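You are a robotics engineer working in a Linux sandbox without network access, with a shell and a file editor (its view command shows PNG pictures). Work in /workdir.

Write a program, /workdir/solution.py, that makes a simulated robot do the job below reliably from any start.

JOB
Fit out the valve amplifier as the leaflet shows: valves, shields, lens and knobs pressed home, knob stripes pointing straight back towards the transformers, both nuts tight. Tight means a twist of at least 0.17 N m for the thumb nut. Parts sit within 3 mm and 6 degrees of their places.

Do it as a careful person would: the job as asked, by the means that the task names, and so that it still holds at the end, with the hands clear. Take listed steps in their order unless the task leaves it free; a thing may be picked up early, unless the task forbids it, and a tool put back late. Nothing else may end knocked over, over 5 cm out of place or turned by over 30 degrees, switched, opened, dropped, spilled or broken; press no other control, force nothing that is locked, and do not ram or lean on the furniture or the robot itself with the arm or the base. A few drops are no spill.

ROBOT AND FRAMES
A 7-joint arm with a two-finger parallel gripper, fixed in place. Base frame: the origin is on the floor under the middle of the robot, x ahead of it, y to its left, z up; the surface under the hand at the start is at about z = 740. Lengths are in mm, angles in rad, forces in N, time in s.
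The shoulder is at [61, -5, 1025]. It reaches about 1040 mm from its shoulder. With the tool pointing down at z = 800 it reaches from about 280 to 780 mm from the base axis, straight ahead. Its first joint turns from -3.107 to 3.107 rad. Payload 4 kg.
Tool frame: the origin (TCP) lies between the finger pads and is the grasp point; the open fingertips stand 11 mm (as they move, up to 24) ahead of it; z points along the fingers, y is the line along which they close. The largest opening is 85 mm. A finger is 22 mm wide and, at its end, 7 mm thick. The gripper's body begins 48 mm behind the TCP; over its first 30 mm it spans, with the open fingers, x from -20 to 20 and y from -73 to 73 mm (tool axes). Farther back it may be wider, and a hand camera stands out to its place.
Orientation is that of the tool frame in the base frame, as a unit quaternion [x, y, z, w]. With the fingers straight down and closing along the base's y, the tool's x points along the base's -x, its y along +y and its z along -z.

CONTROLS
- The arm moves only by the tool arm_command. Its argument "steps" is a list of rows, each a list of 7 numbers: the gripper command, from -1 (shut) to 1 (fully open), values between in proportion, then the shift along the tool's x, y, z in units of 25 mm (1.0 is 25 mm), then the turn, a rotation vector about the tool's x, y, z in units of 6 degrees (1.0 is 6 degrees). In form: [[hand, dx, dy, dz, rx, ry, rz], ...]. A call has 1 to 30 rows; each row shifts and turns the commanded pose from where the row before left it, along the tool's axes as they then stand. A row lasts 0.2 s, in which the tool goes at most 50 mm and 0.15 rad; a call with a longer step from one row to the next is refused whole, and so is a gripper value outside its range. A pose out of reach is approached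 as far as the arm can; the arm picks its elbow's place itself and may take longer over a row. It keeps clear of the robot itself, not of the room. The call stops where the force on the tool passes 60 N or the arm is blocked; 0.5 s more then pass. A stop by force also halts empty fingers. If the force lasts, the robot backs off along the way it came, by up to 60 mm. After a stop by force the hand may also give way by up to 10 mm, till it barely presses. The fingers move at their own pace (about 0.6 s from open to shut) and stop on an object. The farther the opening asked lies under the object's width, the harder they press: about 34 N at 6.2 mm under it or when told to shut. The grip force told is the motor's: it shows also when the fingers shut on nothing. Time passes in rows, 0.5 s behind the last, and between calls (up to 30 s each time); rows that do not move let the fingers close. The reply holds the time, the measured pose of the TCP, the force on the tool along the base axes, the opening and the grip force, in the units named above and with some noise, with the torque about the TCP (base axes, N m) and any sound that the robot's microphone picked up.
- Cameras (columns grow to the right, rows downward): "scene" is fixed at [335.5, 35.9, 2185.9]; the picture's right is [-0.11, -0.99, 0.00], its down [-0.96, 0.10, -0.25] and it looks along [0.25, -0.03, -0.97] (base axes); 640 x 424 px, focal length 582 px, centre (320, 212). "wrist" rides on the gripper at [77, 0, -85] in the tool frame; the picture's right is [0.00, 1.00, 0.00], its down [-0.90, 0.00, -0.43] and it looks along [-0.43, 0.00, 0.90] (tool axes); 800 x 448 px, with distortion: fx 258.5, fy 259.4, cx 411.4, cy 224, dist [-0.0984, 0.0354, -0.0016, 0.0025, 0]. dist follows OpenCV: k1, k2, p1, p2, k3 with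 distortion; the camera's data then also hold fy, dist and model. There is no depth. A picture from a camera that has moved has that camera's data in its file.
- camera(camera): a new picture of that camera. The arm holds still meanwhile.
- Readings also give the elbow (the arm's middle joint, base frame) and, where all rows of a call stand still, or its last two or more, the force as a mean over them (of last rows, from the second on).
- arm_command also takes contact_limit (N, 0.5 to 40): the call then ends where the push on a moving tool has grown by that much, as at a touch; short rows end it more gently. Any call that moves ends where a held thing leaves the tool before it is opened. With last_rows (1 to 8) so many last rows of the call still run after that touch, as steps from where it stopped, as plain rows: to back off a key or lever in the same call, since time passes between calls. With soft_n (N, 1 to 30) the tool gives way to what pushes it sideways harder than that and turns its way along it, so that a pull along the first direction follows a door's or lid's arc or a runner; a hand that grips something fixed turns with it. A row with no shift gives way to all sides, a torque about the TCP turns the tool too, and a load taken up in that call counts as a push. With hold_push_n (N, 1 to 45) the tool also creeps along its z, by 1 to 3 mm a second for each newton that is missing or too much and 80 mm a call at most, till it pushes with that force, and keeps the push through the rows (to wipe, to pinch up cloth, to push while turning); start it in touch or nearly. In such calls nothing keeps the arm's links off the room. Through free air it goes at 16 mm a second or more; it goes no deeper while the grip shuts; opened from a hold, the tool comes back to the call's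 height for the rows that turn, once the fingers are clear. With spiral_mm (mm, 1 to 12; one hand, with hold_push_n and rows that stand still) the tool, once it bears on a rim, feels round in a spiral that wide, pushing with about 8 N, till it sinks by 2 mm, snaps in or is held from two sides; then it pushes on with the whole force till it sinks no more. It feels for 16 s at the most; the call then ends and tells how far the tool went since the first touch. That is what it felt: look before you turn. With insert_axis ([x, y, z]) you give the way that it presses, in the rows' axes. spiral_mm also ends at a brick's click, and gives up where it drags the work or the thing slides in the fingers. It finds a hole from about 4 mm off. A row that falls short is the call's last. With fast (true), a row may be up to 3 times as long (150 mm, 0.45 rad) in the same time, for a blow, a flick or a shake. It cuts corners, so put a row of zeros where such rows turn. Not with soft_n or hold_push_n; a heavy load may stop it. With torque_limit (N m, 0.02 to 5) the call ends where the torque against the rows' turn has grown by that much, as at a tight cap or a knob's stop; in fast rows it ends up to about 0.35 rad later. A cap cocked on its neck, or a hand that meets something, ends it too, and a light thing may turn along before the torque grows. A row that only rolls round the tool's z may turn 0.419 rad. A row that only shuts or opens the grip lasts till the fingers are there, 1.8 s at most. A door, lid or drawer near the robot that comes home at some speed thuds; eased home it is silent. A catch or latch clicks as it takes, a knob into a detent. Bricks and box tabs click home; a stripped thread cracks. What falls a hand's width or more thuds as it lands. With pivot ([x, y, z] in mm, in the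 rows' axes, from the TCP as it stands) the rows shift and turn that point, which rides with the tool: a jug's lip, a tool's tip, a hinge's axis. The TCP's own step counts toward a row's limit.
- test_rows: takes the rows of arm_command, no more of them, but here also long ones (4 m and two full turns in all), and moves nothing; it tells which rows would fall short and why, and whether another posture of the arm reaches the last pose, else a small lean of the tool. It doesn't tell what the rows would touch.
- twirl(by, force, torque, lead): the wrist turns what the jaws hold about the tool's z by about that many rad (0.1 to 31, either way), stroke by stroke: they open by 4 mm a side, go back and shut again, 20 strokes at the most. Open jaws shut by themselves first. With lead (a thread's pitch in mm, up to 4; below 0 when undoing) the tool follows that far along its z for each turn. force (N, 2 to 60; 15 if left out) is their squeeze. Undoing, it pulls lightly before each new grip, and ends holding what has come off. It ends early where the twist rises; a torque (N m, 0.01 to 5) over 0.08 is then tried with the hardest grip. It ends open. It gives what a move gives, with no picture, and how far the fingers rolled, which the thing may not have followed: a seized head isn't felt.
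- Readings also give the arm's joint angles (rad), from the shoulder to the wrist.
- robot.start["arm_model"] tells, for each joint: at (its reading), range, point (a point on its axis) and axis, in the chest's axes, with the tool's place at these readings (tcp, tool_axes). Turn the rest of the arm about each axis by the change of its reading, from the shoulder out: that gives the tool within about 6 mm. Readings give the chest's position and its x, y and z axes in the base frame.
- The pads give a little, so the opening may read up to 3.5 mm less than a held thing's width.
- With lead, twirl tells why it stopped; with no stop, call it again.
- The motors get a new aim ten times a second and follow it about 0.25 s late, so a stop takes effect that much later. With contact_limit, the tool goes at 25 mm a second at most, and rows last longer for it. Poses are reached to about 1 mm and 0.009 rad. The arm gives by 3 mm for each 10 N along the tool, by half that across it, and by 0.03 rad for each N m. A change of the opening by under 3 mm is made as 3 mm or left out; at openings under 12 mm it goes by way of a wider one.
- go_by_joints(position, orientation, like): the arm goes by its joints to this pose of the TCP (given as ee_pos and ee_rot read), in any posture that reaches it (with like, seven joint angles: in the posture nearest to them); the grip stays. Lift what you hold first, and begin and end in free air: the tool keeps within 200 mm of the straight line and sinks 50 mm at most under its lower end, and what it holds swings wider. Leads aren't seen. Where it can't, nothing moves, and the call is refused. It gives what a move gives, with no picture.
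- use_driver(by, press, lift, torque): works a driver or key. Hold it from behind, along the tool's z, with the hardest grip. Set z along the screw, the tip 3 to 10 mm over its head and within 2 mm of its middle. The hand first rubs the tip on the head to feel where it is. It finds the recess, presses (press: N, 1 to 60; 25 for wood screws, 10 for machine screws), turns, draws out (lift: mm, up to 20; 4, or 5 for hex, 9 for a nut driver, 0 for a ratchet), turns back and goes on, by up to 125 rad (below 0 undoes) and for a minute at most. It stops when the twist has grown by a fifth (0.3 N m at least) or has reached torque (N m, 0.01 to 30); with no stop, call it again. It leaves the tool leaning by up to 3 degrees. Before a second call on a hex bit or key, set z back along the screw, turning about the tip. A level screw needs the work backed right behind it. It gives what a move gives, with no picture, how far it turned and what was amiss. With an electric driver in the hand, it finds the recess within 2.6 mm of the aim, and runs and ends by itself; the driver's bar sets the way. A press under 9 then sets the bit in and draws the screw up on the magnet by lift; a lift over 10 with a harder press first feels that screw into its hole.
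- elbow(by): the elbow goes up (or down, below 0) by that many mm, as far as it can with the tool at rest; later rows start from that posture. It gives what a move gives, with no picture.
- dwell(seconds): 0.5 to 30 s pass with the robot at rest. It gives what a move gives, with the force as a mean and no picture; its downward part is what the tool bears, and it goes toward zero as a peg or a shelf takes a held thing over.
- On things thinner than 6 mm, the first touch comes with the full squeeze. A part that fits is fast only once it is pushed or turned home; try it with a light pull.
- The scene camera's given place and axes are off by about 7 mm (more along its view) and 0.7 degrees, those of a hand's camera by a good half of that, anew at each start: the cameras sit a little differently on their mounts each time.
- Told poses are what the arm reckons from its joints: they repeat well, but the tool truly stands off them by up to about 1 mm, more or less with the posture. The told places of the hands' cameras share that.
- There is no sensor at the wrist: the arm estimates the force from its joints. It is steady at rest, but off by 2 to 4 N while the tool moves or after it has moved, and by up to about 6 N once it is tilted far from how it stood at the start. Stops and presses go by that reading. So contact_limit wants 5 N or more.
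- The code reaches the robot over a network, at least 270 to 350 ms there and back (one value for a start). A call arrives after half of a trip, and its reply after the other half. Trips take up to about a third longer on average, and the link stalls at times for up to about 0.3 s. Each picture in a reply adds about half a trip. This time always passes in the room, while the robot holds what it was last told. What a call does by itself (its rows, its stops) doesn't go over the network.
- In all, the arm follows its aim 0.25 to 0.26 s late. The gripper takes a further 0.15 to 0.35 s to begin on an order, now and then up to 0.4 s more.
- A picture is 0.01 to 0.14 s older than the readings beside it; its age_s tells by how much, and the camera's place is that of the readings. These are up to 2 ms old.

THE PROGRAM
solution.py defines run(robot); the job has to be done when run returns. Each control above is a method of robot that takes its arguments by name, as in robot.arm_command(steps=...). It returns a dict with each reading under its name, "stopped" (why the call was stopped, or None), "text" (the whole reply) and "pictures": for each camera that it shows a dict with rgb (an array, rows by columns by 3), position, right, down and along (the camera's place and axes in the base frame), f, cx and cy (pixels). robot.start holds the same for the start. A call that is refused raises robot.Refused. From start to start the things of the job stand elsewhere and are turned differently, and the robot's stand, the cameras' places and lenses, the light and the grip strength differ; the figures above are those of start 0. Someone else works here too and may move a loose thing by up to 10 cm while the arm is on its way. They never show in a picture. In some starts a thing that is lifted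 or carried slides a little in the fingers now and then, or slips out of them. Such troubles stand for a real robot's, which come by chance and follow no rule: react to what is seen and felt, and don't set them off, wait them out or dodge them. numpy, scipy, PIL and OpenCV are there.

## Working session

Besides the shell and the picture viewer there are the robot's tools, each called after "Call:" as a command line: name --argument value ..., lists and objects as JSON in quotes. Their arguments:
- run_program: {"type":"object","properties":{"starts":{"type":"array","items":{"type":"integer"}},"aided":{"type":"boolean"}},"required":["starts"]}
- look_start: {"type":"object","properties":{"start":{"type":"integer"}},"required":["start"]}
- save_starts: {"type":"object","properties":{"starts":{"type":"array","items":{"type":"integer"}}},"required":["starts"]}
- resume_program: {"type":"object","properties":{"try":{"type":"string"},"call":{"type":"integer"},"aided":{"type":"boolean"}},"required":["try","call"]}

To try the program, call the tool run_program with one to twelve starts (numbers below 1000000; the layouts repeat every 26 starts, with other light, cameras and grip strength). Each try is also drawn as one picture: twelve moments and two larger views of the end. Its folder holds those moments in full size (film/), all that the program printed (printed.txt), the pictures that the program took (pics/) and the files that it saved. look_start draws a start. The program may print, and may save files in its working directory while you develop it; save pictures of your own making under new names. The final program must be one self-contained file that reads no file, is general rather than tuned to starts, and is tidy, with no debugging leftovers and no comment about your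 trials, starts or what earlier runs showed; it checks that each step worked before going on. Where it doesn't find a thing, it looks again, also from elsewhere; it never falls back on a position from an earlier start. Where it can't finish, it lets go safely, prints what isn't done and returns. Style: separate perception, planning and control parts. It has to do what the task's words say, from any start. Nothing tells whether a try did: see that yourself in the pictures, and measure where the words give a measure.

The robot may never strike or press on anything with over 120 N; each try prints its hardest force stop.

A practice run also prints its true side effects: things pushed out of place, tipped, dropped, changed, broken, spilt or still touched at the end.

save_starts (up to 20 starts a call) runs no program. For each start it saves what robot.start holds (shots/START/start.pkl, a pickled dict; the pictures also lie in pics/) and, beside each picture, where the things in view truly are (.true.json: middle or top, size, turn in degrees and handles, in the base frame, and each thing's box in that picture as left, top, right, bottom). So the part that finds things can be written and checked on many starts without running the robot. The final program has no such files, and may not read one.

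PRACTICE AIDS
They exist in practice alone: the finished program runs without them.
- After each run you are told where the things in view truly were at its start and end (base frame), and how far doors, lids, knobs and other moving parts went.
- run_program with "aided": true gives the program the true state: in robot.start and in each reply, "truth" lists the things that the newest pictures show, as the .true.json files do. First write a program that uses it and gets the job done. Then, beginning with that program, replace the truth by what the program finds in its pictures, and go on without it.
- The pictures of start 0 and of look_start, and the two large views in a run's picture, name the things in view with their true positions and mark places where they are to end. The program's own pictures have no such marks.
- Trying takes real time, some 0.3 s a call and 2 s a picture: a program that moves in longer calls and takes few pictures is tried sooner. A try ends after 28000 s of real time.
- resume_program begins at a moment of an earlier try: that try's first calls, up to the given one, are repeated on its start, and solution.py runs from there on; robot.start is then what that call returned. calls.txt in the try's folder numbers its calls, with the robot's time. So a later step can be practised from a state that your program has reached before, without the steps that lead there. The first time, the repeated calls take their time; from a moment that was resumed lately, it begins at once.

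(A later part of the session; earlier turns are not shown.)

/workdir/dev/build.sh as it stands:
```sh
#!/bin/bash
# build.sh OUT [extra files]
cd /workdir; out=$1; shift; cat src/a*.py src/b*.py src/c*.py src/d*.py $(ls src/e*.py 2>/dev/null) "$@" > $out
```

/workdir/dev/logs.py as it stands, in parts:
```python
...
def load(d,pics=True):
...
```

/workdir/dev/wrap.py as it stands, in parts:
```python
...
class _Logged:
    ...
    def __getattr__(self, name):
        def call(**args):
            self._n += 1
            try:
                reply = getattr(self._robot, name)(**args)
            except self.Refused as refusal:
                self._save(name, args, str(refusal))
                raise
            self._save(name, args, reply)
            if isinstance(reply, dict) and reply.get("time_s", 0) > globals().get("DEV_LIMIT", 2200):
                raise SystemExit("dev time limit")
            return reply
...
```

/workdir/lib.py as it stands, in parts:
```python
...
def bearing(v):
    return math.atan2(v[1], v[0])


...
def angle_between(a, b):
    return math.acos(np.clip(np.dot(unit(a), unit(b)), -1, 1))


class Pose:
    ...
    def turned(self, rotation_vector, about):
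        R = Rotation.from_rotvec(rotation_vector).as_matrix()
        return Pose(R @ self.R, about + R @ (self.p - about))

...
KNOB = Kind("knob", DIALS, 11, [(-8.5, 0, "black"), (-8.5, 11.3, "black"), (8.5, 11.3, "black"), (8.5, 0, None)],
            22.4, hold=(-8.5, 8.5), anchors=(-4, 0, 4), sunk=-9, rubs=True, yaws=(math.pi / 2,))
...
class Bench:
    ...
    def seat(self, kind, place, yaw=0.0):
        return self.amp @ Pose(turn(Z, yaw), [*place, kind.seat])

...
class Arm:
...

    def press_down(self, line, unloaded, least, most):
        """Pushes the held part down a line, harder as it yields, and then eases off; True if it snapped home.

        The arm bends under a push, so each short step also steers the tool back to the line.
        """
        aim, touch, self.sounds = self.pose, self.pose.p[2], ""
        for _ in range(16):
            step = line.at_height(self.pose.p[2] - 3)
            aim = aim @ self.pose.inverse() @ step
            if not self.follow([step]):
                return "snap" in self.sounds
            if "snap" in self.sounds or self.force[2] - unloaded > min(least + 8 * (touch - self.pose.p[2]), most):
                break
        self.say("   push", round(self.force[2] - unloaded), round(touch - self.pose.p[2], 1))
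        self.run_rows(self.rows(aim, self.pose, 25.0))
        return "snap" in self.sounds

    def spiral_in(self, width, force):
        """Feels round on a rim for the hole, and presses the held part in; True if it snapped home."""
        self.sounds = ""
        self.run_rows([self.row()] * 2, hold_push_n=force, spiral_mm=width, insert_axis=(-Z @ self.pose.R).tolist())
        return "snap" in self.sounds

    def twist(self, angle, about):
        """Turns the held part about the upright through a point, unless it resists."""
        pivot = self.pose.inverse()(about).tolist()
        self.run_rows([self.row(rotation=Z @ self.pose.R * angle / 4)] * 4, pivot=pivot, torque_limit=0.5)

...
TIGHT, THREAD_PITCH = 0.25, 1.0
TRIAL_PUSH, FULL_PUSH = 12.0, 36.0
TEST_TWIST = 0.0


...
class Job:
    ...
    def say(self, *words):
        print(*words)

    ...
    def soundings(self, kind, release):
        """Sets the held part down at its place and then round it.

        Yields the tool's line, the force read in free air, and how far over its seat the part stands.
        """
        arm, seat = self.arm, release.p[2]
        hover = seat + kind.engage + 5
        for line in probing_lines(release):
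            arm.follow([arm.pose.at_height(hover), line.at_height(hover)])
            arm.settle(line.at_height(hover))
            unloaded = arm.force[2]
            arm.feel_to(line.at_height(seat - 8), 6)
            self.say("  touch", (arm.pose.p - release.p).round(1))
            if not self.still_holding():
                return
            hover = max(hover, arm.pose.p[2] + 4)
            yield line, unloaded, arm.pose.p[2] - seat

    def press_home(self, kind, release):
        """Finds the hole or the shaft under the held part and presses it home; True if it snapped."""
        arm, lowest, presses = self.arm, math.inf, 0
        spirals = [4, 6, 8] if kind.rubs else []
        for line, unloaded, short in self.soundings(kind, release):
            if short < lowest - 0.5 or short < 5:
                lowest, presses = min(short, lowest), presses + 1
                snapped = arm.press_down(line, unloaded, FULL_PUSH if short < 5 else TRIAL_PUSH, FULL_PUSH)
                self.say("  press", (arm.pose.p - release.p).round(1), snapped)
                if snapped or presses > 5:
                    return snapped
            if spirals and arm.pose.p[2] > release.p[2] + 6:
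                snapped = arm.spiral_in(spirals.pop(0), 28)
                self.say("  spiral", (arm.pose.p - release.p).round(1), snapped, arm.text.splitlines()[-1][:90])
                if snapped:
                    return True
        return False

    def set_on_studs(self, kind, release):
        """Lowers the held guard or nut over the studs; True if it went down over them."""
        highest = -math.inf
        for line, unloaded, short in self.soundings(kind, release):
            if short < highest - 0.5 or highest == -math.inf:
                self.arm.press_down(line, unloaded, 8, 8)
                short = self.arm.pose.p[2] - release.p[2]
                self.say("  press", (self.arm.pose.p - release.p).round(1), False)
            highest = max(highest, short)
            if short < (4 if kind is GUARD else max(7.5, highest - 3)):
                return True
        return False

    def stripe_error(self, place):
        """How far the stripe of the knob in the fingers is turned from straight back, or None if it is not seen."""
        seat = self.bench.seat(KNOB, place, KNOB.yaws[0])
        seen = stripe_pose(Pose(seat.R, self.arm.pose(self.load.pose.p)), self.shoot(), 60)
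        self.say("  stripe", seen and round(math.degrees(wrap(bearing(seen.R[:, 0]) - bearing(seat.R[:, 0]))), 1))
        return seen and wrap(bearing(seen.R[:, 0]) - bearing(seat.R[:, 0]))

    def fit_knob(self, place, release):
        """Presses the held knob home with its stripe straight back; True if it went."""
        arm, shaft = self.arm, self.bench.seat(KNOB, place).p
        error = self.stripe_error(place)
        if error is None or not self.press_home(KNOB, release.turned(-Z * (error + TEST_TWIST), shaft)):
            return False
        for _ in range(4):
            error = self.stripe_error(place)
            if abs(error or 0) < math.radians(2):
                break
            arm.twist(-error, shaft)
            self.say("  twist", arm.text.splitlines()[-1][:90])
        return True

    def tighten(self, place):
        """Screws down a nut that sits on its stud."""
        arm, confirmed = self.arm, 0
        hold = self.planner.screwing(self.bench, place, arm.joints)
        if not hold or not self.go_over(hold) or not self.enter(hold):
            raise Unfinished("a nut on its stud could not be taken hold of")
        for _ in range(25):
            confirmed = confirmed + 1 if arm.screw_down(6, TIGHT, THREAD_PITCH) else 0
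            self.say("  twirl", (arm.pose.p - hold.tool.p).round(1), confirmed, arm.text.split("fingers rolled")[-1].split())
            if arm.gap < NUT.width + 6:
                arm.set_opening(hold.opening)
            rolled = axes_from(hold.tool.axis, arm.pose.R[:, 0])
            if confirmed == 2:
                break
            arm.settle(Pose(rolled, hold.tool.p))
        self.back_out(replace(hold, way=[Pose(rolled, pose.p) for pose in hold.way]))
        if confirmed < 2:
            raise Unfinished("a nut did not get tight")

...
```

```bash
cd /workdir; cat src/b2_parts.py src/b3_room.py
```

```text
# ---- The loose parts ----

LIKELY = 0.45       # the least score at which a part counts as seen


def appearance(kind, pose, eye, spacing=1.5):
    """What a part shows to a camera at eye: points in its own frame, their layers of COLOURS and their shares.

    The points are those of its near side, and a band of bare wood round its outline.
    """
    points, normals, areas, colours = surface(kind, spacing)
    eye = pose.inverse()(eye)
    weights = areas * np.sum(normals * unit(eye - points), axis=1) * np.where(colours == "pins", 0.5, 1)
    front = weights > 0
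    screen = axes_from(eye, unit([0.3, 0.9, 0.1]))
    depth = np.linalg.norm(eye)
    flat = points @ screen
    corners = cv2.convexHull((flat[:, :2] * depth / (depth - flat[:, 2:])).astype(np.float32))[:, 0]
    corners = np.vstack([corners, corners[:1]])
    along = np.append(0, np.cumsum(np.linalg.norm(np.diff(corners, axis=0), axis=1)))
    stops = np.arange(0, along[-1], spacing)
    outline = np.column_stack([np.interp(stops, along, corners[:, i]) for i in range(2)])
    outward = unit(np.roll(outline, -1, 0) - np.roll(outline, 1, 0))[:, ::-1] * [1, -1]
    band = np.vstack([outline + outward * gap for gap in (1.2, 2.7, 4.2)]) @ screen[:, :2].T
    layers = [COLOURS.index(colour) for colour in colours[front]] + [0] * len(band)
    shares = np.zeros((len(layers), 2))
    shares[:-len(band), 0], shares[-len(band):, 1] = weights[front] / weights[front].sum(), 1 / len(band)
    return np.vstack([points[front], band]), np.array(layers), shares


def agreement(fits, shares):
    """One score from 0 to 1 out of the colour fits of a part's body and of the band round it."""
    body, band = (fits @ shares).T
    return body * (0.2 + 0.8 * band)


class Likeness:
    """Scores poses of a part near a given one, from 0 to 1, by how well they explain some views."""

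    def __init__(self, kind, pose, views):
        self.looks = []
        for view in views:
            points, layers, shares = appearance(kind, pose, view.lens.pose.p, 2.0 if kind.radius > 14 else 1.3)
            seen = sample(view.clear, view.lens.project(pose(points))[None])[0] > 0.99
            if shares[seen].sum(axis=0).min() > 0.4:
                self.looks.append((view, points[seen], layers[seen], shares[seen] / shares[seen].sum(axis=0)))

    def __call__(self, poses):
        scores = [agreement(view.colour_at(np.stack([pose(points) for pose in poses]), layers), shares)
                  for view, points, layers, shares in self.looks]
        return np.mean(scores, axis=0) if scores else np.zeros(len(poses))


def climb(score, pose, shifts, turns, steps):
    """Improves a pose by shifts along some directions and turns about some axes (given in rad per mm)."""
    moves = [(shift, np.zeros(3)) for shift in shifts] + [(np.zeros(3), axis) for axis in turns]
    moves = np.array(moves).reshape(-1, 6)
    for step in steps:
        trials = [pose.turned(move[3:], pose.p).shifted(move[:3]) for move in np.vstack([moves, -moves]) * step]
        here, *others = score([pose] + trials)
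        ahead, behind = np.reshape(others, (2, -1))
        amounts = np.clip(0.5 * (ahead - behind) / np.maximum(2 * here - ahead - behind, 1e-4), -1, 1)
        move = amounts * step @ moves
        pose = pose.turned(move[3:], pose.p).shifted(move[:3])
    return pose


def fit_part(kind, pose, views, free=False, rough=4.0):
    """The part that fits the views best near a pose: at rest on its support, or else free in space."""
    lever = GUARD_HALF_LENGTH / 2 if kind is GUARD else max(kind.top * 0.7, 15)
    along = unit(pose.axis * [1, 1, 0]) if kind.lying and not free else unit(pose.R[:, 0] * [1, 1, 0])
    shifts, turns = [along, np.cross(Z, along)], [Z / lever] if kind.lying or kind is GUARD else []
    if free:
        shifts, turns = list(pose.R.T), list(pose.R.T[:3 if kind is GUARD else 2] / lever)
    for steps in ((rough, rough, rough * 0.6, 2), (1.5, 1.0, 1.0)):
        likeness = Likeness(kind, pose, views)
        pose = climb(likeness, pose, shifts, turns, steps)
    return Part(kind, pose, likeness([pose])[0])


def best_views(point, views, count, clear_sight):
    """The views that show a point largest and most from above."""
    def quality(view):
        ray = view.lens.pose.p - point
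        return unit(ray)[2] ** 2 / np.linalg.norm(ray)

    rim = point + 25 * np.array([[X, -X, Y, -Y]])
    usable = (view for view in sorted(views, key=quality, reverse=True)
              if sample(view.clear, view.lens.project(rim)).min() > 0.99 and clear_sight(point, view.lens.pose.p))
    return list(itertools.islice(usable, count))


def mosaic(views, points, images, screens=()):
    """The views' images blended over a grid of points, each where it is seen most from above.

    Screens are point sets whose hulls may block the sight.
    """
    total, weights = 0.0, 1e-9
    for view in views:
        pixels, clear = view.lens.project(points), view.clear.copy()
        for screen in screens:
            view.cover(clear, screen, 0)
        ray = view.lens.pose.p - points
        distance = np.linalg.norm(ray, axis=-1)
        weight = (sample(clear, pixels) > 0.99) * (ray[..., 2] / distance) ** 16 * (300 / distance) ** 2
        weight = weight.astype(np.float32)
        total += weight * np.array([sample(image, pixels) for image in images(view)])
        weights = weights + weight
    return total / weights


def propose(views, kinds, centre, half, screens, level=TABLE_Z, step=2.5):
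    """Rough resting poses that look like parts of these kinds in a square round a centre."""
    grid = plane_grid(Pose(np.eye(3), [*centre[:2], level + 14]), half, half, step)
    layers = mosaic(views, grid.astype(np.float32), lambda view: np.split(view.colours, len(COLOURS)), screens) / 255
    solid = (cv2.blur(layers[1:].max(axis=0), (3, 3)) > 0.45).astype(np.uint8)
    solid &= 1 - cv2.morphologyEx(solid, cv2.MORPH_OPEN, np.ones((round(90 / step),) * 2, np.uint8))
    seeds = np.flatnonzero(solid)
    places = grid.reshape(-1, 3)[seeds]
    for kind in kinds:
        yaws = degrees_range(172.5, 15) if kind.lying else degrees_range(88.5, 3) if kind is GUARD else [0.0]
        scores = []
        for yaw in yaws:
            pose = resting_pose(kind, 0, 0, yaw)
            points, layer, shares = appearance(kind, pose, pose.p + 1e4 * Z, 7.0 if kind is GUARD else 4.0)
            x, y = np.round(pose(points)[:, :2] / step).astype(int).T
            offsets = (layer * len(grid) + y) * len(grid) + x
            scores.append(np.concatenate([agreement(layers.take(some[:, None] + offsets, mode="clip"), shares)
                                          for some in np.array_split(seeds, 16)]))
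        best, which = np.max(scores, axis=0), np.argmax(scores, axis=0)
        for _ in range(len(kind.places) + 4):
            if not len(best) or best.max() < 0.35:
                break
            i = best.argmax()
            yield kind, resting_pose(kind, *places[i, :2], yaws[which[i]]).shifted((level - TABLE_Z) * Z)
            best[np.linalg.norm(places - places[i], axis=1) < (100 if kind is GUARD else 0.4 * kind.top + 10)] = 0


def end_over_end(pose):
    return pose.turned(Z * math.pi, pose.p)


def open_end_evidence(shield, views):
    """Above zero if a shield's seam and its dark mouth are at the end taken as the open one."""
    evidence, heights = 0.0, np.arange(-15, 15.1, 0.5)
    for view in views:
        eye, brightness = view.lens.pose.p, view.tones()[..., 0]
        towards = axes_from(shield.axis, eye - shield.p)
        arc = 14 * turn(Z, np.linspace(-0.8, 0.8, 15))[..., 0] @ towards.T
        light, clear = view.flatten(brightness, shield.p + arc[:, None] + np.outer(heights, shield.axis))
        if clear.all():
            line = light.mean(axis=0)
            dip = (line[:-8] + line[8:]) / 2 - line[4:-4]
            evidence += dip[np.abs(heights[4:-4] + 10) < 2].max() - dip[np.abs(heights[4:-4] - 10) < 2].max()
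            end = np.sign((eye - shield.p) @ shield.axis)
            face = shield(Z * end * SHIELD.top + 8 * turn(Z, degrees_range(170, 20))[..., 0])
            facing = unit(eye - face.mean(axis=0)) @ shield.axis * end
            darkness = -0.75 - np.median(view.flatten(brightness, face[None])[0])
            evidence -= 0.15 * end * np.clip(darkness, -0.3 * ramp(facing, 0.35, 0.55), 0.4 * ramp(facing, 0.1, 0.25))
    return evidence


def stripe_pose(knob, view, spread=174):
    """A knob's pose with its x axis along the stripe on its top, which is sought within so many degrees; or None."""
    def stripe(x, y):
        return ramp(np.abs(y), 1.5, 0.9) * ramp(x, -0.3, 0.3), (np.hypot(x, y) < 9.7) & (np.abs(y) < 5.5) & (x > -5)

    top = knob.shifted(knob.axis * KNOB.top)
    for half, yaws in ((15, degrees_range(spread, 6)), (11.5, degrees_range(6, 0.5))):
        blue, _ = view.flatten(view.rgb[..., 2], plane_grid(top, half, half, 0.25))
        score, top = slide_and_turn(blue, top, 0.25, stripe, 10, yaws)
    return Pose(top.R, knob.p) if score > 0.6 else None


def examine(kind, pose, views, rough=4.0):
    """Fits a resting part, and settles which way round it lies."""
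    part = fit_part(kind, pose, views, rough=rough)
    if kind is SMALL:
        part = max(part, fit_part(kind, end_over_end(part.pose), views), key=lambda part: part.score)
    if kind is SHIELD and open_end_evidence(part.pose, views) < -0.005:
        part = fit_part(kind, end_over_end(part.pose), views, rough=1.5)
    if kind is KNOB and views:
        nearest = min(views, key=lambda view: np.linalg.norm(view.lens.pose.p - pose.p))
        part.pose = stripe_pose(part.pose, nearest) or part.pose
    return part


def prop_up(part, room):
    """A lying part as it is, or tipped up where one of its ends rests on something."""
    points = surface(part.kind, 2.0)[0]
    sunk = room.at(part.pose(points)) - part.pose(points)[:, 2]
    if np.count_nonzero(sunk > 3) < 10:
        return part
    end = np.sign(points[sunk.argmax(), 2])
    pivot = part.pose([0, 0, -end * (part.kind.top - part.kind.radius / 2)])
    for angle in np.arange(0, 0.5, 0.01):
        pose = part.pose.turned(unit(np.cross(part.pose.axis, Z)) * end * angle, pivot)
        if np.all(room.at(pose(points)) < pose(points)[:, 2] + 1.5):
            return Part(part.kind, pose, part.score)
    return part


def overlap(a, b):
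    """True if one part's core runs through the other."""
    def core(part):
        if part.kind is GUARD:
            return part.pose(np.outer(np.linspace(-115, 115, 24), X))
        reach = max(part.kind.top - part.kind.radius, 0)
        return part.pose(np.outer(np.linspace(-reach, reach, 9), Z))

    apart = np.linalg.norm(core(a)[:, None] - core(b), axis=2).min()
    return apart < 0.7 * (a.kind.radius + b.kind.radius)



# ---- What else stands on the table ----


def find_rack(views, centre):
    """The pose of the valve rack, found by its holes, or None."""
    def rack_print(x, y):
        holes = np.any([np.hypot(x - a, y - b) < r for a, b, r in RACK_HOLES], axis=0)
        board = (np.abs(x) < RACK_SIZE[0] / 2) & (np.abs(y) < RACK_SIZE[1] / 2)
        return np.where(holes, -1, 0.25 * board), (np.abs(x) < 108) & (np.abs(y) < 63)

    def shade(view):
        light, redness, yellowness = cv2.split(view.tones())
        return [np.where((yellowness > -0.17) & (redness < 0.15), (light - yellowness).clip(-0.6, 0.2), 0)]

    pose = Pose(np.eye(3), [*centre[:2], TABLE_Z + RACK_SIZE[2]])
    for span, step, yaws in ((560, 4.0, degrees_range(178, 4)), (10, 1.0, degrees_range(4, 0.5))):
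        image = mosaic(views, plane_grid(pose, span + 124, span + 124, step), shade)[0]
        score, pose = slide_and_turn(image + 0.01 * np.sin(np.indices(image.shape).sum(axis=0) * 2.0),
                                     pose, step, rack_print, 124, yaws)
    return pose if score > 0.45 else None


def carve(views, amp, points):
    """Where on a level grid space may be filled: no view looks through it at bare wood or at the amplifier."""
    empty = np.zeros(points.shape[:2], bool)
    chassis = amp(loft_points([(z, -164, 164, -114, 114) for z in (0, -DECK_HEIGHT)], 20))
    for view in views:
        bare = cv2.erode((view.colours[:len(view.rgb)] > 128).astype(np.uint8), np.ones((3, 3)))
        view.cover(bare, chassis, 1)
        values, clear = view.flatten(bare, points)
        empty |= clear & (values > 0)
    return ~empty


def find_leaflet(views, amp):
    """The leaflet's pose, found as a wide thing behind the amplifier at the riser's height, or None."""
    def outline(x, y):
        return (y > 0) & (np.abs(x) < LEAFLET_SIZE[0] / 2), (np.abs(x) < 260) & (y > -40) & (y < 70)

    frame = Pose(turn(Z, bearing(amp.p) - math.pi / 2), [*amp.p[:2], RISER_Z + 6]) @ Pose(np.eye(3), 180 * Y)
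    filled = carve(views, amp, plane_grid(frame, 560, 560, 5.0))
    score, pose = slide_and_turn(filled, frame, 5.0, outline, 280, degrees_range(50, 1))
    return pose.shifted(-6 * Z) if score > 0.6 else None


def disc(radius):
    return cv2.getStructuringElement(cv2.MORPH_ELLIPSE, (2 * round(radius) + 1,) * 2)


class HeightMap:
    """The height of the highest thing over each square millimetre round a centre."""

    HALF = 800

    def __init__(self, centre, heights=None):
        self.centre = centre
        self.heights = np.full((2 * self.HALF + 1,) * 2, TABLE_Z, np.float32) if heights is None else heights
        self.widened = {0: self.heights}

    def copy(self):
        return HeightMap(self.centre, self.heights.copy())

    def grid(self, z, step):
        return plane_grid(Pose(np.eye(3), [*self.centre[:2], z]), self.HALF, self.HALF, step)

    def cells(self, points):
        return tuple(np.clip(points[..., i] - (self.centre[i] - self.HALF - 0.5), 0, 2 * self.HALF).astype(np.int32)
                     for i in (1, 0))

    def at(self, points, margin=0):
        """The greatest height within a margin round each point."""
        if margin not in self.widened:
            known = max(m for m in self.widened if m < margin)
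            kernel = disc(margin - known) if margin < 20 else np.ones((2 * (margin - known) + 1,) * 2, np.uint8)
            self.widened[margin] = cv2.dilate(self.widened[known], kernel)
        return self.widened[margin][self.cells(points)]

    def footprint(self, points, margin=0):
        """The cells under the convex hull of some points, as a window of the map and a mask in it."""
        row, column = self.cells(points)
        top, left = max(row.min() - margin, 0), max(column.min() - margin, 0)
        window = self.heights[top:row.max() + margin + 1, left:column.max() + margin + 1]
        mask = np.zeros(window.shape, np.uint8)
        fill_hull(mask, np.column_stack([column - left, row - top]), 1)
        return window, cv2.dilate(mask, disc(margin)) > 0

    def erase(self, points, margin):
        window, mask = self.footprint(points, margin)
        window[mask] = TABLE_Z

    def add_block(self, pose, x, y, half_x, half_y, height):
        corners = pose([(x + i * half_x, y + j * half_y, height) for i in (-1, 1) for j in (-1, 1)])
        window, mask = self.footprint(corners)
        window[mask] = np.maximum(window[mask], corners[0, 2])

    def add_part(self, part):
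        points = part.pose(surface(part.kind, 0.7)[0])
        np.maximum.at(self.heights, self.cells(points), points[:, 2].astype(np.float32))

    def clear_sight(self, point, eye):
        """True if nothing taller than a lying part stands between a point and a camera."""
        ray = point + np.outer(np.linspace(0, 1, 60), eye - point)
        ray = ray[ray[:, 2] > point[2] + 38]
        return bool(np.all(self.at(ray) < ray[:, 2]))


@dataclass
class Bench:
    """What is known of the things on the table."""

    amp: Pose
    leaflet: Pose
    rack: Pose = None
    guard_rest: Pose = None
    strangers: HeightMap = None                      # things that are no part of the job
    loose: list = field(default_factory=list)
    fitted: dict = field(default_factory=dict)       # by (kind, place)

    def seat(self, kind, place, yaw=0.0):
        return self.amp @ Pose(turn(Z, yaw), [*place, kind.seat])

    def missing(self):
        """The kind of each part whose whereabouts are not known."""
        known = [part.kind for part in [*self.loose, *self.fitted.values()]]
        return [kind for kind in LEAFLET_ORDER for _ in kind.places[known.count(kind):]]

    def on_table(self, points, margin=0):
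        """True for points over the stretch of table that is worked on."""
        x, y, _ = np.moveaxis(self.leaflet.inverse()(points), -1, 0)
        return (np.abs(x) < 750 - margin) & (y > margin - BENCH_DEPTH) & (y < LEAFLET_SIZE[1] - margin)

    def screens(self):
        """The riser with the leaflet, and the amplifier, each as points on its outline."""
        width, depth, height = LEAFLET_SIZE
        return [self.leaflet(loft_points([(-20, -width / 2 - 14, width / 2 + 14, -10, depth),
                                          (height, -width / 2, width / 2, depth - 10, depth)], 30)),
                self.amp(loft_points([(z, -160, 160, -110, 110) for z in (0, -20)], 30))]

    def room(self, without=()):
        """A height map of all but the given parts."""
        room = self.strangers.copy() if self.strangers else HeightMap(self.amp.p)
        room.add_block(self.amp, 0, 0, 162, 112, 0)
        for places, half_x, half_y, height in DECK_BLOCKS:
            for x, y in places:
                room.add_block(self.amp, x, y, half_x, half_y, height)
        width, depth, height = LEAFLET_SIZE
        room.add_block(self.leaflet, 0, depth / 2, width / 2 + 13, depth / 2 + 6, 2)
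        for y in np.arange(0, depth + 4, 4):
            room.add_block(self.leaflet, 0, y, width / 2 + 3, 6, y * height / depth + 6)
        if self.rack:
            room.add_block(self.rack, 0, 0, RACK_SIZE[0] / 2, RACK_SIZE[1] / 2, 0)
        for x in (-70, 70) if self.guard_rest else ():
            room.add_block(self.guard_rest, x, 0, 8, 26, GUARD.foot)
        for part in [*self.loose, *self.fitted.values()]:
            if part not in without:
                room.add_part(part)
        return room


def map_strangers(views, bench, step=5.0):
    """A height map of whatever stands on the table and is none of the known things."""
    strangers = HeightMap(bench.amp.p)
    standing = bench.on_table(strangers.grid(TABLE_Z, step))
    heights = np.full(standing.shape, TABLE_Z, np.float32)
    for z in np.arange(TABLE_Z + 8, RISER_Z, 10):
        standing &= carve(views, bench.amp, strangers.grid(z, step))
        heights[standing] = z + 12
    strangers.heights[:] = cv2.resize(heights, strangers.heights.shape, interpolation=cv2.INTER_NEAREST)
    strangers.erase(bench.amp(loft_points([(0, -162, 162, -112, 112)] * 2)), 14)
    for part in bench.loose:
        strangers.erase(part.pose(surface(part.kind, 4.0)[0]), 20)
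    solid = cv2.morphologyEx(strangers.heights, cv2.MORPH_OPEN, np.ones((13, 13), np.uint8))
    return HeightMap(bench.amp.p, cv2.dilate(solid, disc(6)))


def leaning_in_rack(views, bench, room):
    """Rough poses of small valves that stand or lean in the rack's holes."""
    for x, y, _ in RACK_HOLES if bench.rack else ():
        hole = bench.rack([x, y, -4])
        near = best_views(hole, views, 3, room.clear_sight)
        poses = [Pose(R, hole + R[:, 2] * SMALL.top * 0.75)
                 for R in [np.eye(3)] + [turn(Z, yaw) @ turn(Y, 0.42) for yaw in degrees_range(165, 30)]]
        scores = [Likeness(SMALL, pose, near)([pose])[0] for pose in poses]
        if max(scores) > 0.35:
            yield poses[np.argmax(scores)]


def find_parts(views, bench, wanted, centre, half):
    """The likeliest loose parts in a square round a centre, besides the known ones; wanted lists their kinds."""
    room, rack, kinds, found = bench.room(), HeightMap(centre), list(dict.fromkeys(wanted)), []
    if bench.rack:
        rack.add_block(bench.rack, 0, 0, RACK_SIZE[0] / 2 - 3, RACK_SIZE[1] / 2 - 3, 0)

    def near(pose):
        return best_views(pose.p, views, 4, room.clear_sight)

    for kind, pose in propose(views, kinds, centre, half, bench.screens()):
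        if bench.on_table(pose.p) and room.at(pose.p) < TABLE_Z + DECK_HEIGHT - 5:
            part = examine(kind, pose, near(pose))
            found.append(prop_up(part, rack) if kind.lying else part)
    if SMALL in kinds:
        found += [fit_part(SMALL, pose, near(pose), free=True) for pose in leaning_in_rack(views, bench, room)]
    chosen, wanted = [], list(wanted)
    for part in sorted(found, key=lambda part: -part.score):
        if part.score > LIKELY and part.kind in wanted and not any(overlap(part, p) for p in chosen + bench.loose):
            chosen.append(part)
            wanted.remove(part.kind)
    return chosen


def examine_again(part, views, bench):
    """A known part as these close views show it."""
    if abs(part.pose.p[2] - resting_pose(part.kind, 0, 0, 0).p[2]) > 8:
        return fit_part(part.kind, part.pose, views, free=True, rough=2.5)
    return examine(part.kind, part.pose, views)
```

```bash
cd /workdir; cat > tmp/k2.py <<'E'
import sys; sys.path.insert(0,'.')
from dev.data import *
L=load('runs/029_start13')
for n,name,a,r in L:
    if 56<=n<=76 or 98<=n<=114:
        if isinstance(r,dict) and 'ee_rot' in r:
            R=Rotation.from_quat(r['ee_rot']).as_matrix()
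            print(n,name,'yaw',round(math.degrees(bearing(R[:,1])),1),'tilt',round(math.degrees(angle_between(R[:,2],-Z)),1),r['ee_pos'],r['torque'],r['wrist_force'],r['finger_gap'],r['stopped'],[l for l in r['text'].splitlines() if 'heard' in l])
E
python tmp/k2.py; ls runs/029_start13; grep -i knob runs/029_start13/*.txt | head -20 | cut -c1-250
```

```text
56 arm_command yaw -47.4 tilt 0.1 [611.0, 23.8, 837.4] [0.22, 0.28, -0.13] [1.0, -1.0, -1.4] 22.7 None []
57 arm_command yaw -47.4 tilt 0.2 [611.5, 23.9, 837.8] [0.28, 0.38, -0.12] [1.9, -1.7, -1.0] 22.7 None []
58 arm_command yaw -47.4 tilt 0.2 [612.5, 23.6, 829.9] [0.2, 0.09, -0.05] [-0.5, -1.2, -0.8] 22.7 stopped in row 5: the force on the tool changed by as much as was asked; the commanded pose now lies on the row's line, as far along as the tool got []
59 arm_command yaw -47.4 tilt 0.3 [611.6, 24.0, 827.1] [0.22, 0.17, -0.03] [0.9, -1.6, -0.5] 22.7 None []
60 arm_command yaw -47.4 tilt 0.3 [612.0, 23.9, 823.5] [0.26, 0.29, -0.04] [1.0, -2.3, -0.8] 22.7 None []
61 arm_command yaw -47.4 tilt 0.3 [611.9, 23.6, 820.9] [0.06, 0.46, -0.1] [2.3, -0.8, 0.5] 22.7 None []
62 arm_command yaw -47.4 tilt 0.2 [612.2, 23.6, 820.7] [0.11, 0.48, -0.09] [0.7, -1.1, 5.7] 22.7 None []
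63 arm_command yaw -47.4 tilt 0.4 [612.2, 23.5, 820.7] [0.11, 0.43, -0.08] [0.0, -2.3, 9.9] 22.7 None []
64 arm_command yaw -47.4 tilt 0.1 [612.3, 23.7, 820.6] [0.21, 0.56, -0.11] [-0.4, -1.6, 14.7] 22.7 None []
65 arm_command yaw -47.4 tilt 0.3 [611.9, 23.8, 819.7] [0.27, 0.49, -0.11] [-1.0, -2.7, 17.4] 22.7 None ['heard: snap']
66 arm_command yaw -47.4 tilt 0.1 [611.9, 23.8, 819.7] [0.34, 0.32, -0.07] [1.6, -2.4, 1.2] 22.7 None []
68 arm_command yaw -38.0 tilt 0.3 [611.8, 23.8, 819.6] [0.17, 0.37, -0.3] [2.3, -1.7, 0.1] 22.7 None []
70 arm_command yaw -28.8 tilt 0.3 [611.8, 23.8, 819.7] [0.22, 0.16, -0.39] [0.6, -1.2, -2.5] 22.4 None []
72 arm_command yaw -19.8 tilt 0.2 [611.8, 23.7, 819.6] [0.11, 0.33, -0.5] [1.4, -1.3, -3.1] 22.7 None []
74 arm_command yaw -10.4 tilt 0.2 [611.7, 23.5, 819.7] [0.07, 0.18, -0.32] [0.4, -0.2, -1.7] 22.7 None []
75 arm_command yaw -10.6 tilt 0.3 [611.6, 23.5, 819.7] [-0.07, 0.3, -0.07] [1.4, 0.2, -1.5] 36.7 None []
76 arm_command yaw -10.6 tilt 0.3 [611.8, 23.9, 842.6] [0.19, 0.2, -0.19] [0.8, -0.5, -1.2] 36.7 None []
98 arm_command yaw -160.2 tilt 22.6 [549.0, 27.9, 840.5] [-0.13, 0.18, -0.09] [1.1, 1.0, -1.2] 22.7 None []
99 arm_command yaw -159.7 tilt 22.7 [550.6, 28.9, 839.0] [-0.11, 0.28, -0.04] [1.5, 1.4, 0.1] 22.7 None []
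100 arm_command yaw -159.9 tilt 22.5 [549.8, 27.5, 823.5] [0.38, 0.58, -0.16] [3.5, -1.3, 2.3] 22.7 stopped in row 7: the force on the tool changed by as much as was asked; the commanded pose now lies on the row's line, as far along as the tool got []
101 arm_command yaw -160.0 tilt 22.5 [549.8, 27.6, 823.4] [0.34, 0.61, -0.17] [2.9, -3.1, 7.1] 22.7 None []
102 arm_command yaw -160.0 tilt 22.6 [549.8, 27.6, 823.3] [0.3, 0.61, -0.16] [2.6, -4.0, 12.5] 22.7 None []
103 arm_command yaw -160.2 tilt 22.8 [550.0, 27.8, 823.1] [0.24, 0.53, -0.18] [1.9, -6.1, 17.1] 22.7 None []
104 arm_command yaw -160.0 tilt 22.3 [550.0, 27.3, 822.0] [0.17, 0.48, -0.19] [-0.3, -6.6, 22.7] 22.7 None ['heard: snap']
105 arm_command yaw -160.1 tilt 22.4 [549.9, 27.3, 822.1] [0.22, 0.38, -0.14] [5.1, -2.2, -0.1] 22.7 None []
107 arm_command yaw -148.7 tilt 21.9 [549.2, 28.2, 822.1] [0.14, 0.36, -0.26] [3.8, 0.6, -0.7] 22.7 None []
109 arm_command yaw -140.0 tilt 21.8 [549.6, 27.9, 821.8] [0.16, 0.37, -0.52] [2.7, 1.1, -0.5] 22.4 None []
111 arm_command yaw -127.8 tilt 22.0 [551.0, 26.1, 822.0] [0.13, -0.01, -0.38] [5.4, -2.1, -2.7] 22.7 None []
113 arm_command yaw -115.7 tilt 22.7 [552.5, 26.0, 821.9] [0.04, -0.05, -0.37] [7.2, -3.7, -2.2] 22.4 None []
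114 arm_command yaw -115.6 tilt 22.8 [552.5, 26.1, 821.8] [-0.01, 0.29, -0.15] [0.9, -0.3, 0.2] 36.5 None []
calls.txt
film
film.png
log.pkl
pics
printed.txt
say.txt
solution.py
runs/029_start13/say.txt:37 knob (-108, -85) fit [ 435. -233.] 2.7
runs/029_start13/say.txt:78 knob (-46, -85) fit [ 565. -211.] 3.7
```

```bash
cd /workdir; python - <<'E'
import re
p='src/d_control.py'; s=open(p).read()
s=s.replace('''    def press_down(self, line, unloaded, least, most):
        """Pushes the held part down a line, harder as it yields, and then eases off; True if it snapped home.

        The arm bends under a push, so each short step also steers the tool back to the line.
        """''','''    def press_down(self, line, unloaded, least, most, floor=0.0):
        """Pushes the held part down a line, harder as it yields, and then eases off; True if it snapped home.

        The arm bends under a push, so each short step also steers the tool back to the line.
        """''')
s=s.replace('''            if "snap" in self.sounds or self.force[2] - unloaded > min(least + 8 * (touch - self.pose.p[2]), most):
                break
''','''            enough = min(least + 8 * (touch - self.pose.p[2]), most)
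            if "snap" in self.sounds or self.force[2] - unloaded > enough or self.pose.p[2] < floor:
                break
''')
s=s.replace('''pivot=pivot, torque_limit=0.5)''','''pivot=pivot)''').replace('''"""Turns the held part about the upright through a point, unless it resists."""''','''"""Turns the held part about the upright through a point."""''')
open(p,'w').write(s)
p='src/e_job.py'; s=open(p).read()
a=s.index('    def fit_knob'); b=s.index('    def tighten')
s=s[:a]+'''    def fit_knob(self, place, release):
        """Slips the held knob on its shaft, turns its stripe straight back and presses it home; True if it snapped."""
        arm, shaft, on_shaft, spirals = self.arm, self.bench.seat(KNOB, place).p, release.p[2] + 6, [4, 6, 8]
        error = self.stripe_error(place)
        for line, unloaded, _ in self.soundings(KNOB, release.turned(-Z * error, shaft)) if error is not None else ():
            if arm.pose.p[2] > on_shaft:
                arm.press_down(line, unloaded, LIGHT_PUSH, LIGHT_PUSH, floor=on_shaft)
                self.say("  press", (arm.pose.p - release.p).round(1), False)
            if arm.pose.p[2] > on_shaft and spirals:
                arm.spiral_in(spirals.pop(0), LIGHT_PUSH)
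                self.say("  spiral", (arm.pose.p - release.p).round(1), "snap" in arm.sounds)
            if arm.pose.p[2] <= on_shaft:
                break
        else:
            return False
        for _ in range(4):
            error = self.stripe_error(place)
            if abs(error or 0) < math.radians(1.7):
                break
            arm.twist(-error, shaft)
        snapped = "snap" in arm.sounds or arm.press_down(arm.pose, unloaded, FULL_PUSH, FULL_PUSH)
        self.say("  press", (arm.pose.p - release.p).round(1), snapped)
        self.stripe_error(place)
        return snapped

'''+s[b:]
s=s.replace('''TRIAL_PUSH, FULL_PUSH = 12.0, 36.0
TEST_TWIST = 0.0
''','''LIGHT_PUSH, TRIAL_PUSH, FULL_PUSH = 8.0, 12.0, 36.0
''').replace("press_down(line, unloaded, 8, 8)","press_down(line, unloaded, LIGHT_PUSH, LIGHT_PUSH)")
s=s.replace('''        arm, seat = self.arm, release.p[2]
        hover = seat + kind.engage + 5
''','''        arm, seat = self.arm, release.p[2]
        hover, arm.sounds = seat + kind.engage + 5, ""
''')
s=s.replace(''', arm.text.splitlines()[-1][:90])
                if snapped:''',''')
                if snapped:''')
open(p,'w').write(s)
E
sed -i 's/"DEV_LIMIT", 2200/"DEV_LIMIT", 3600/' dev/wrap.py
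dev/build.sh solution.py dev/wrap.py; dev/build.sh lib.py; python -c "import solution"
```

```text
(no output)
```

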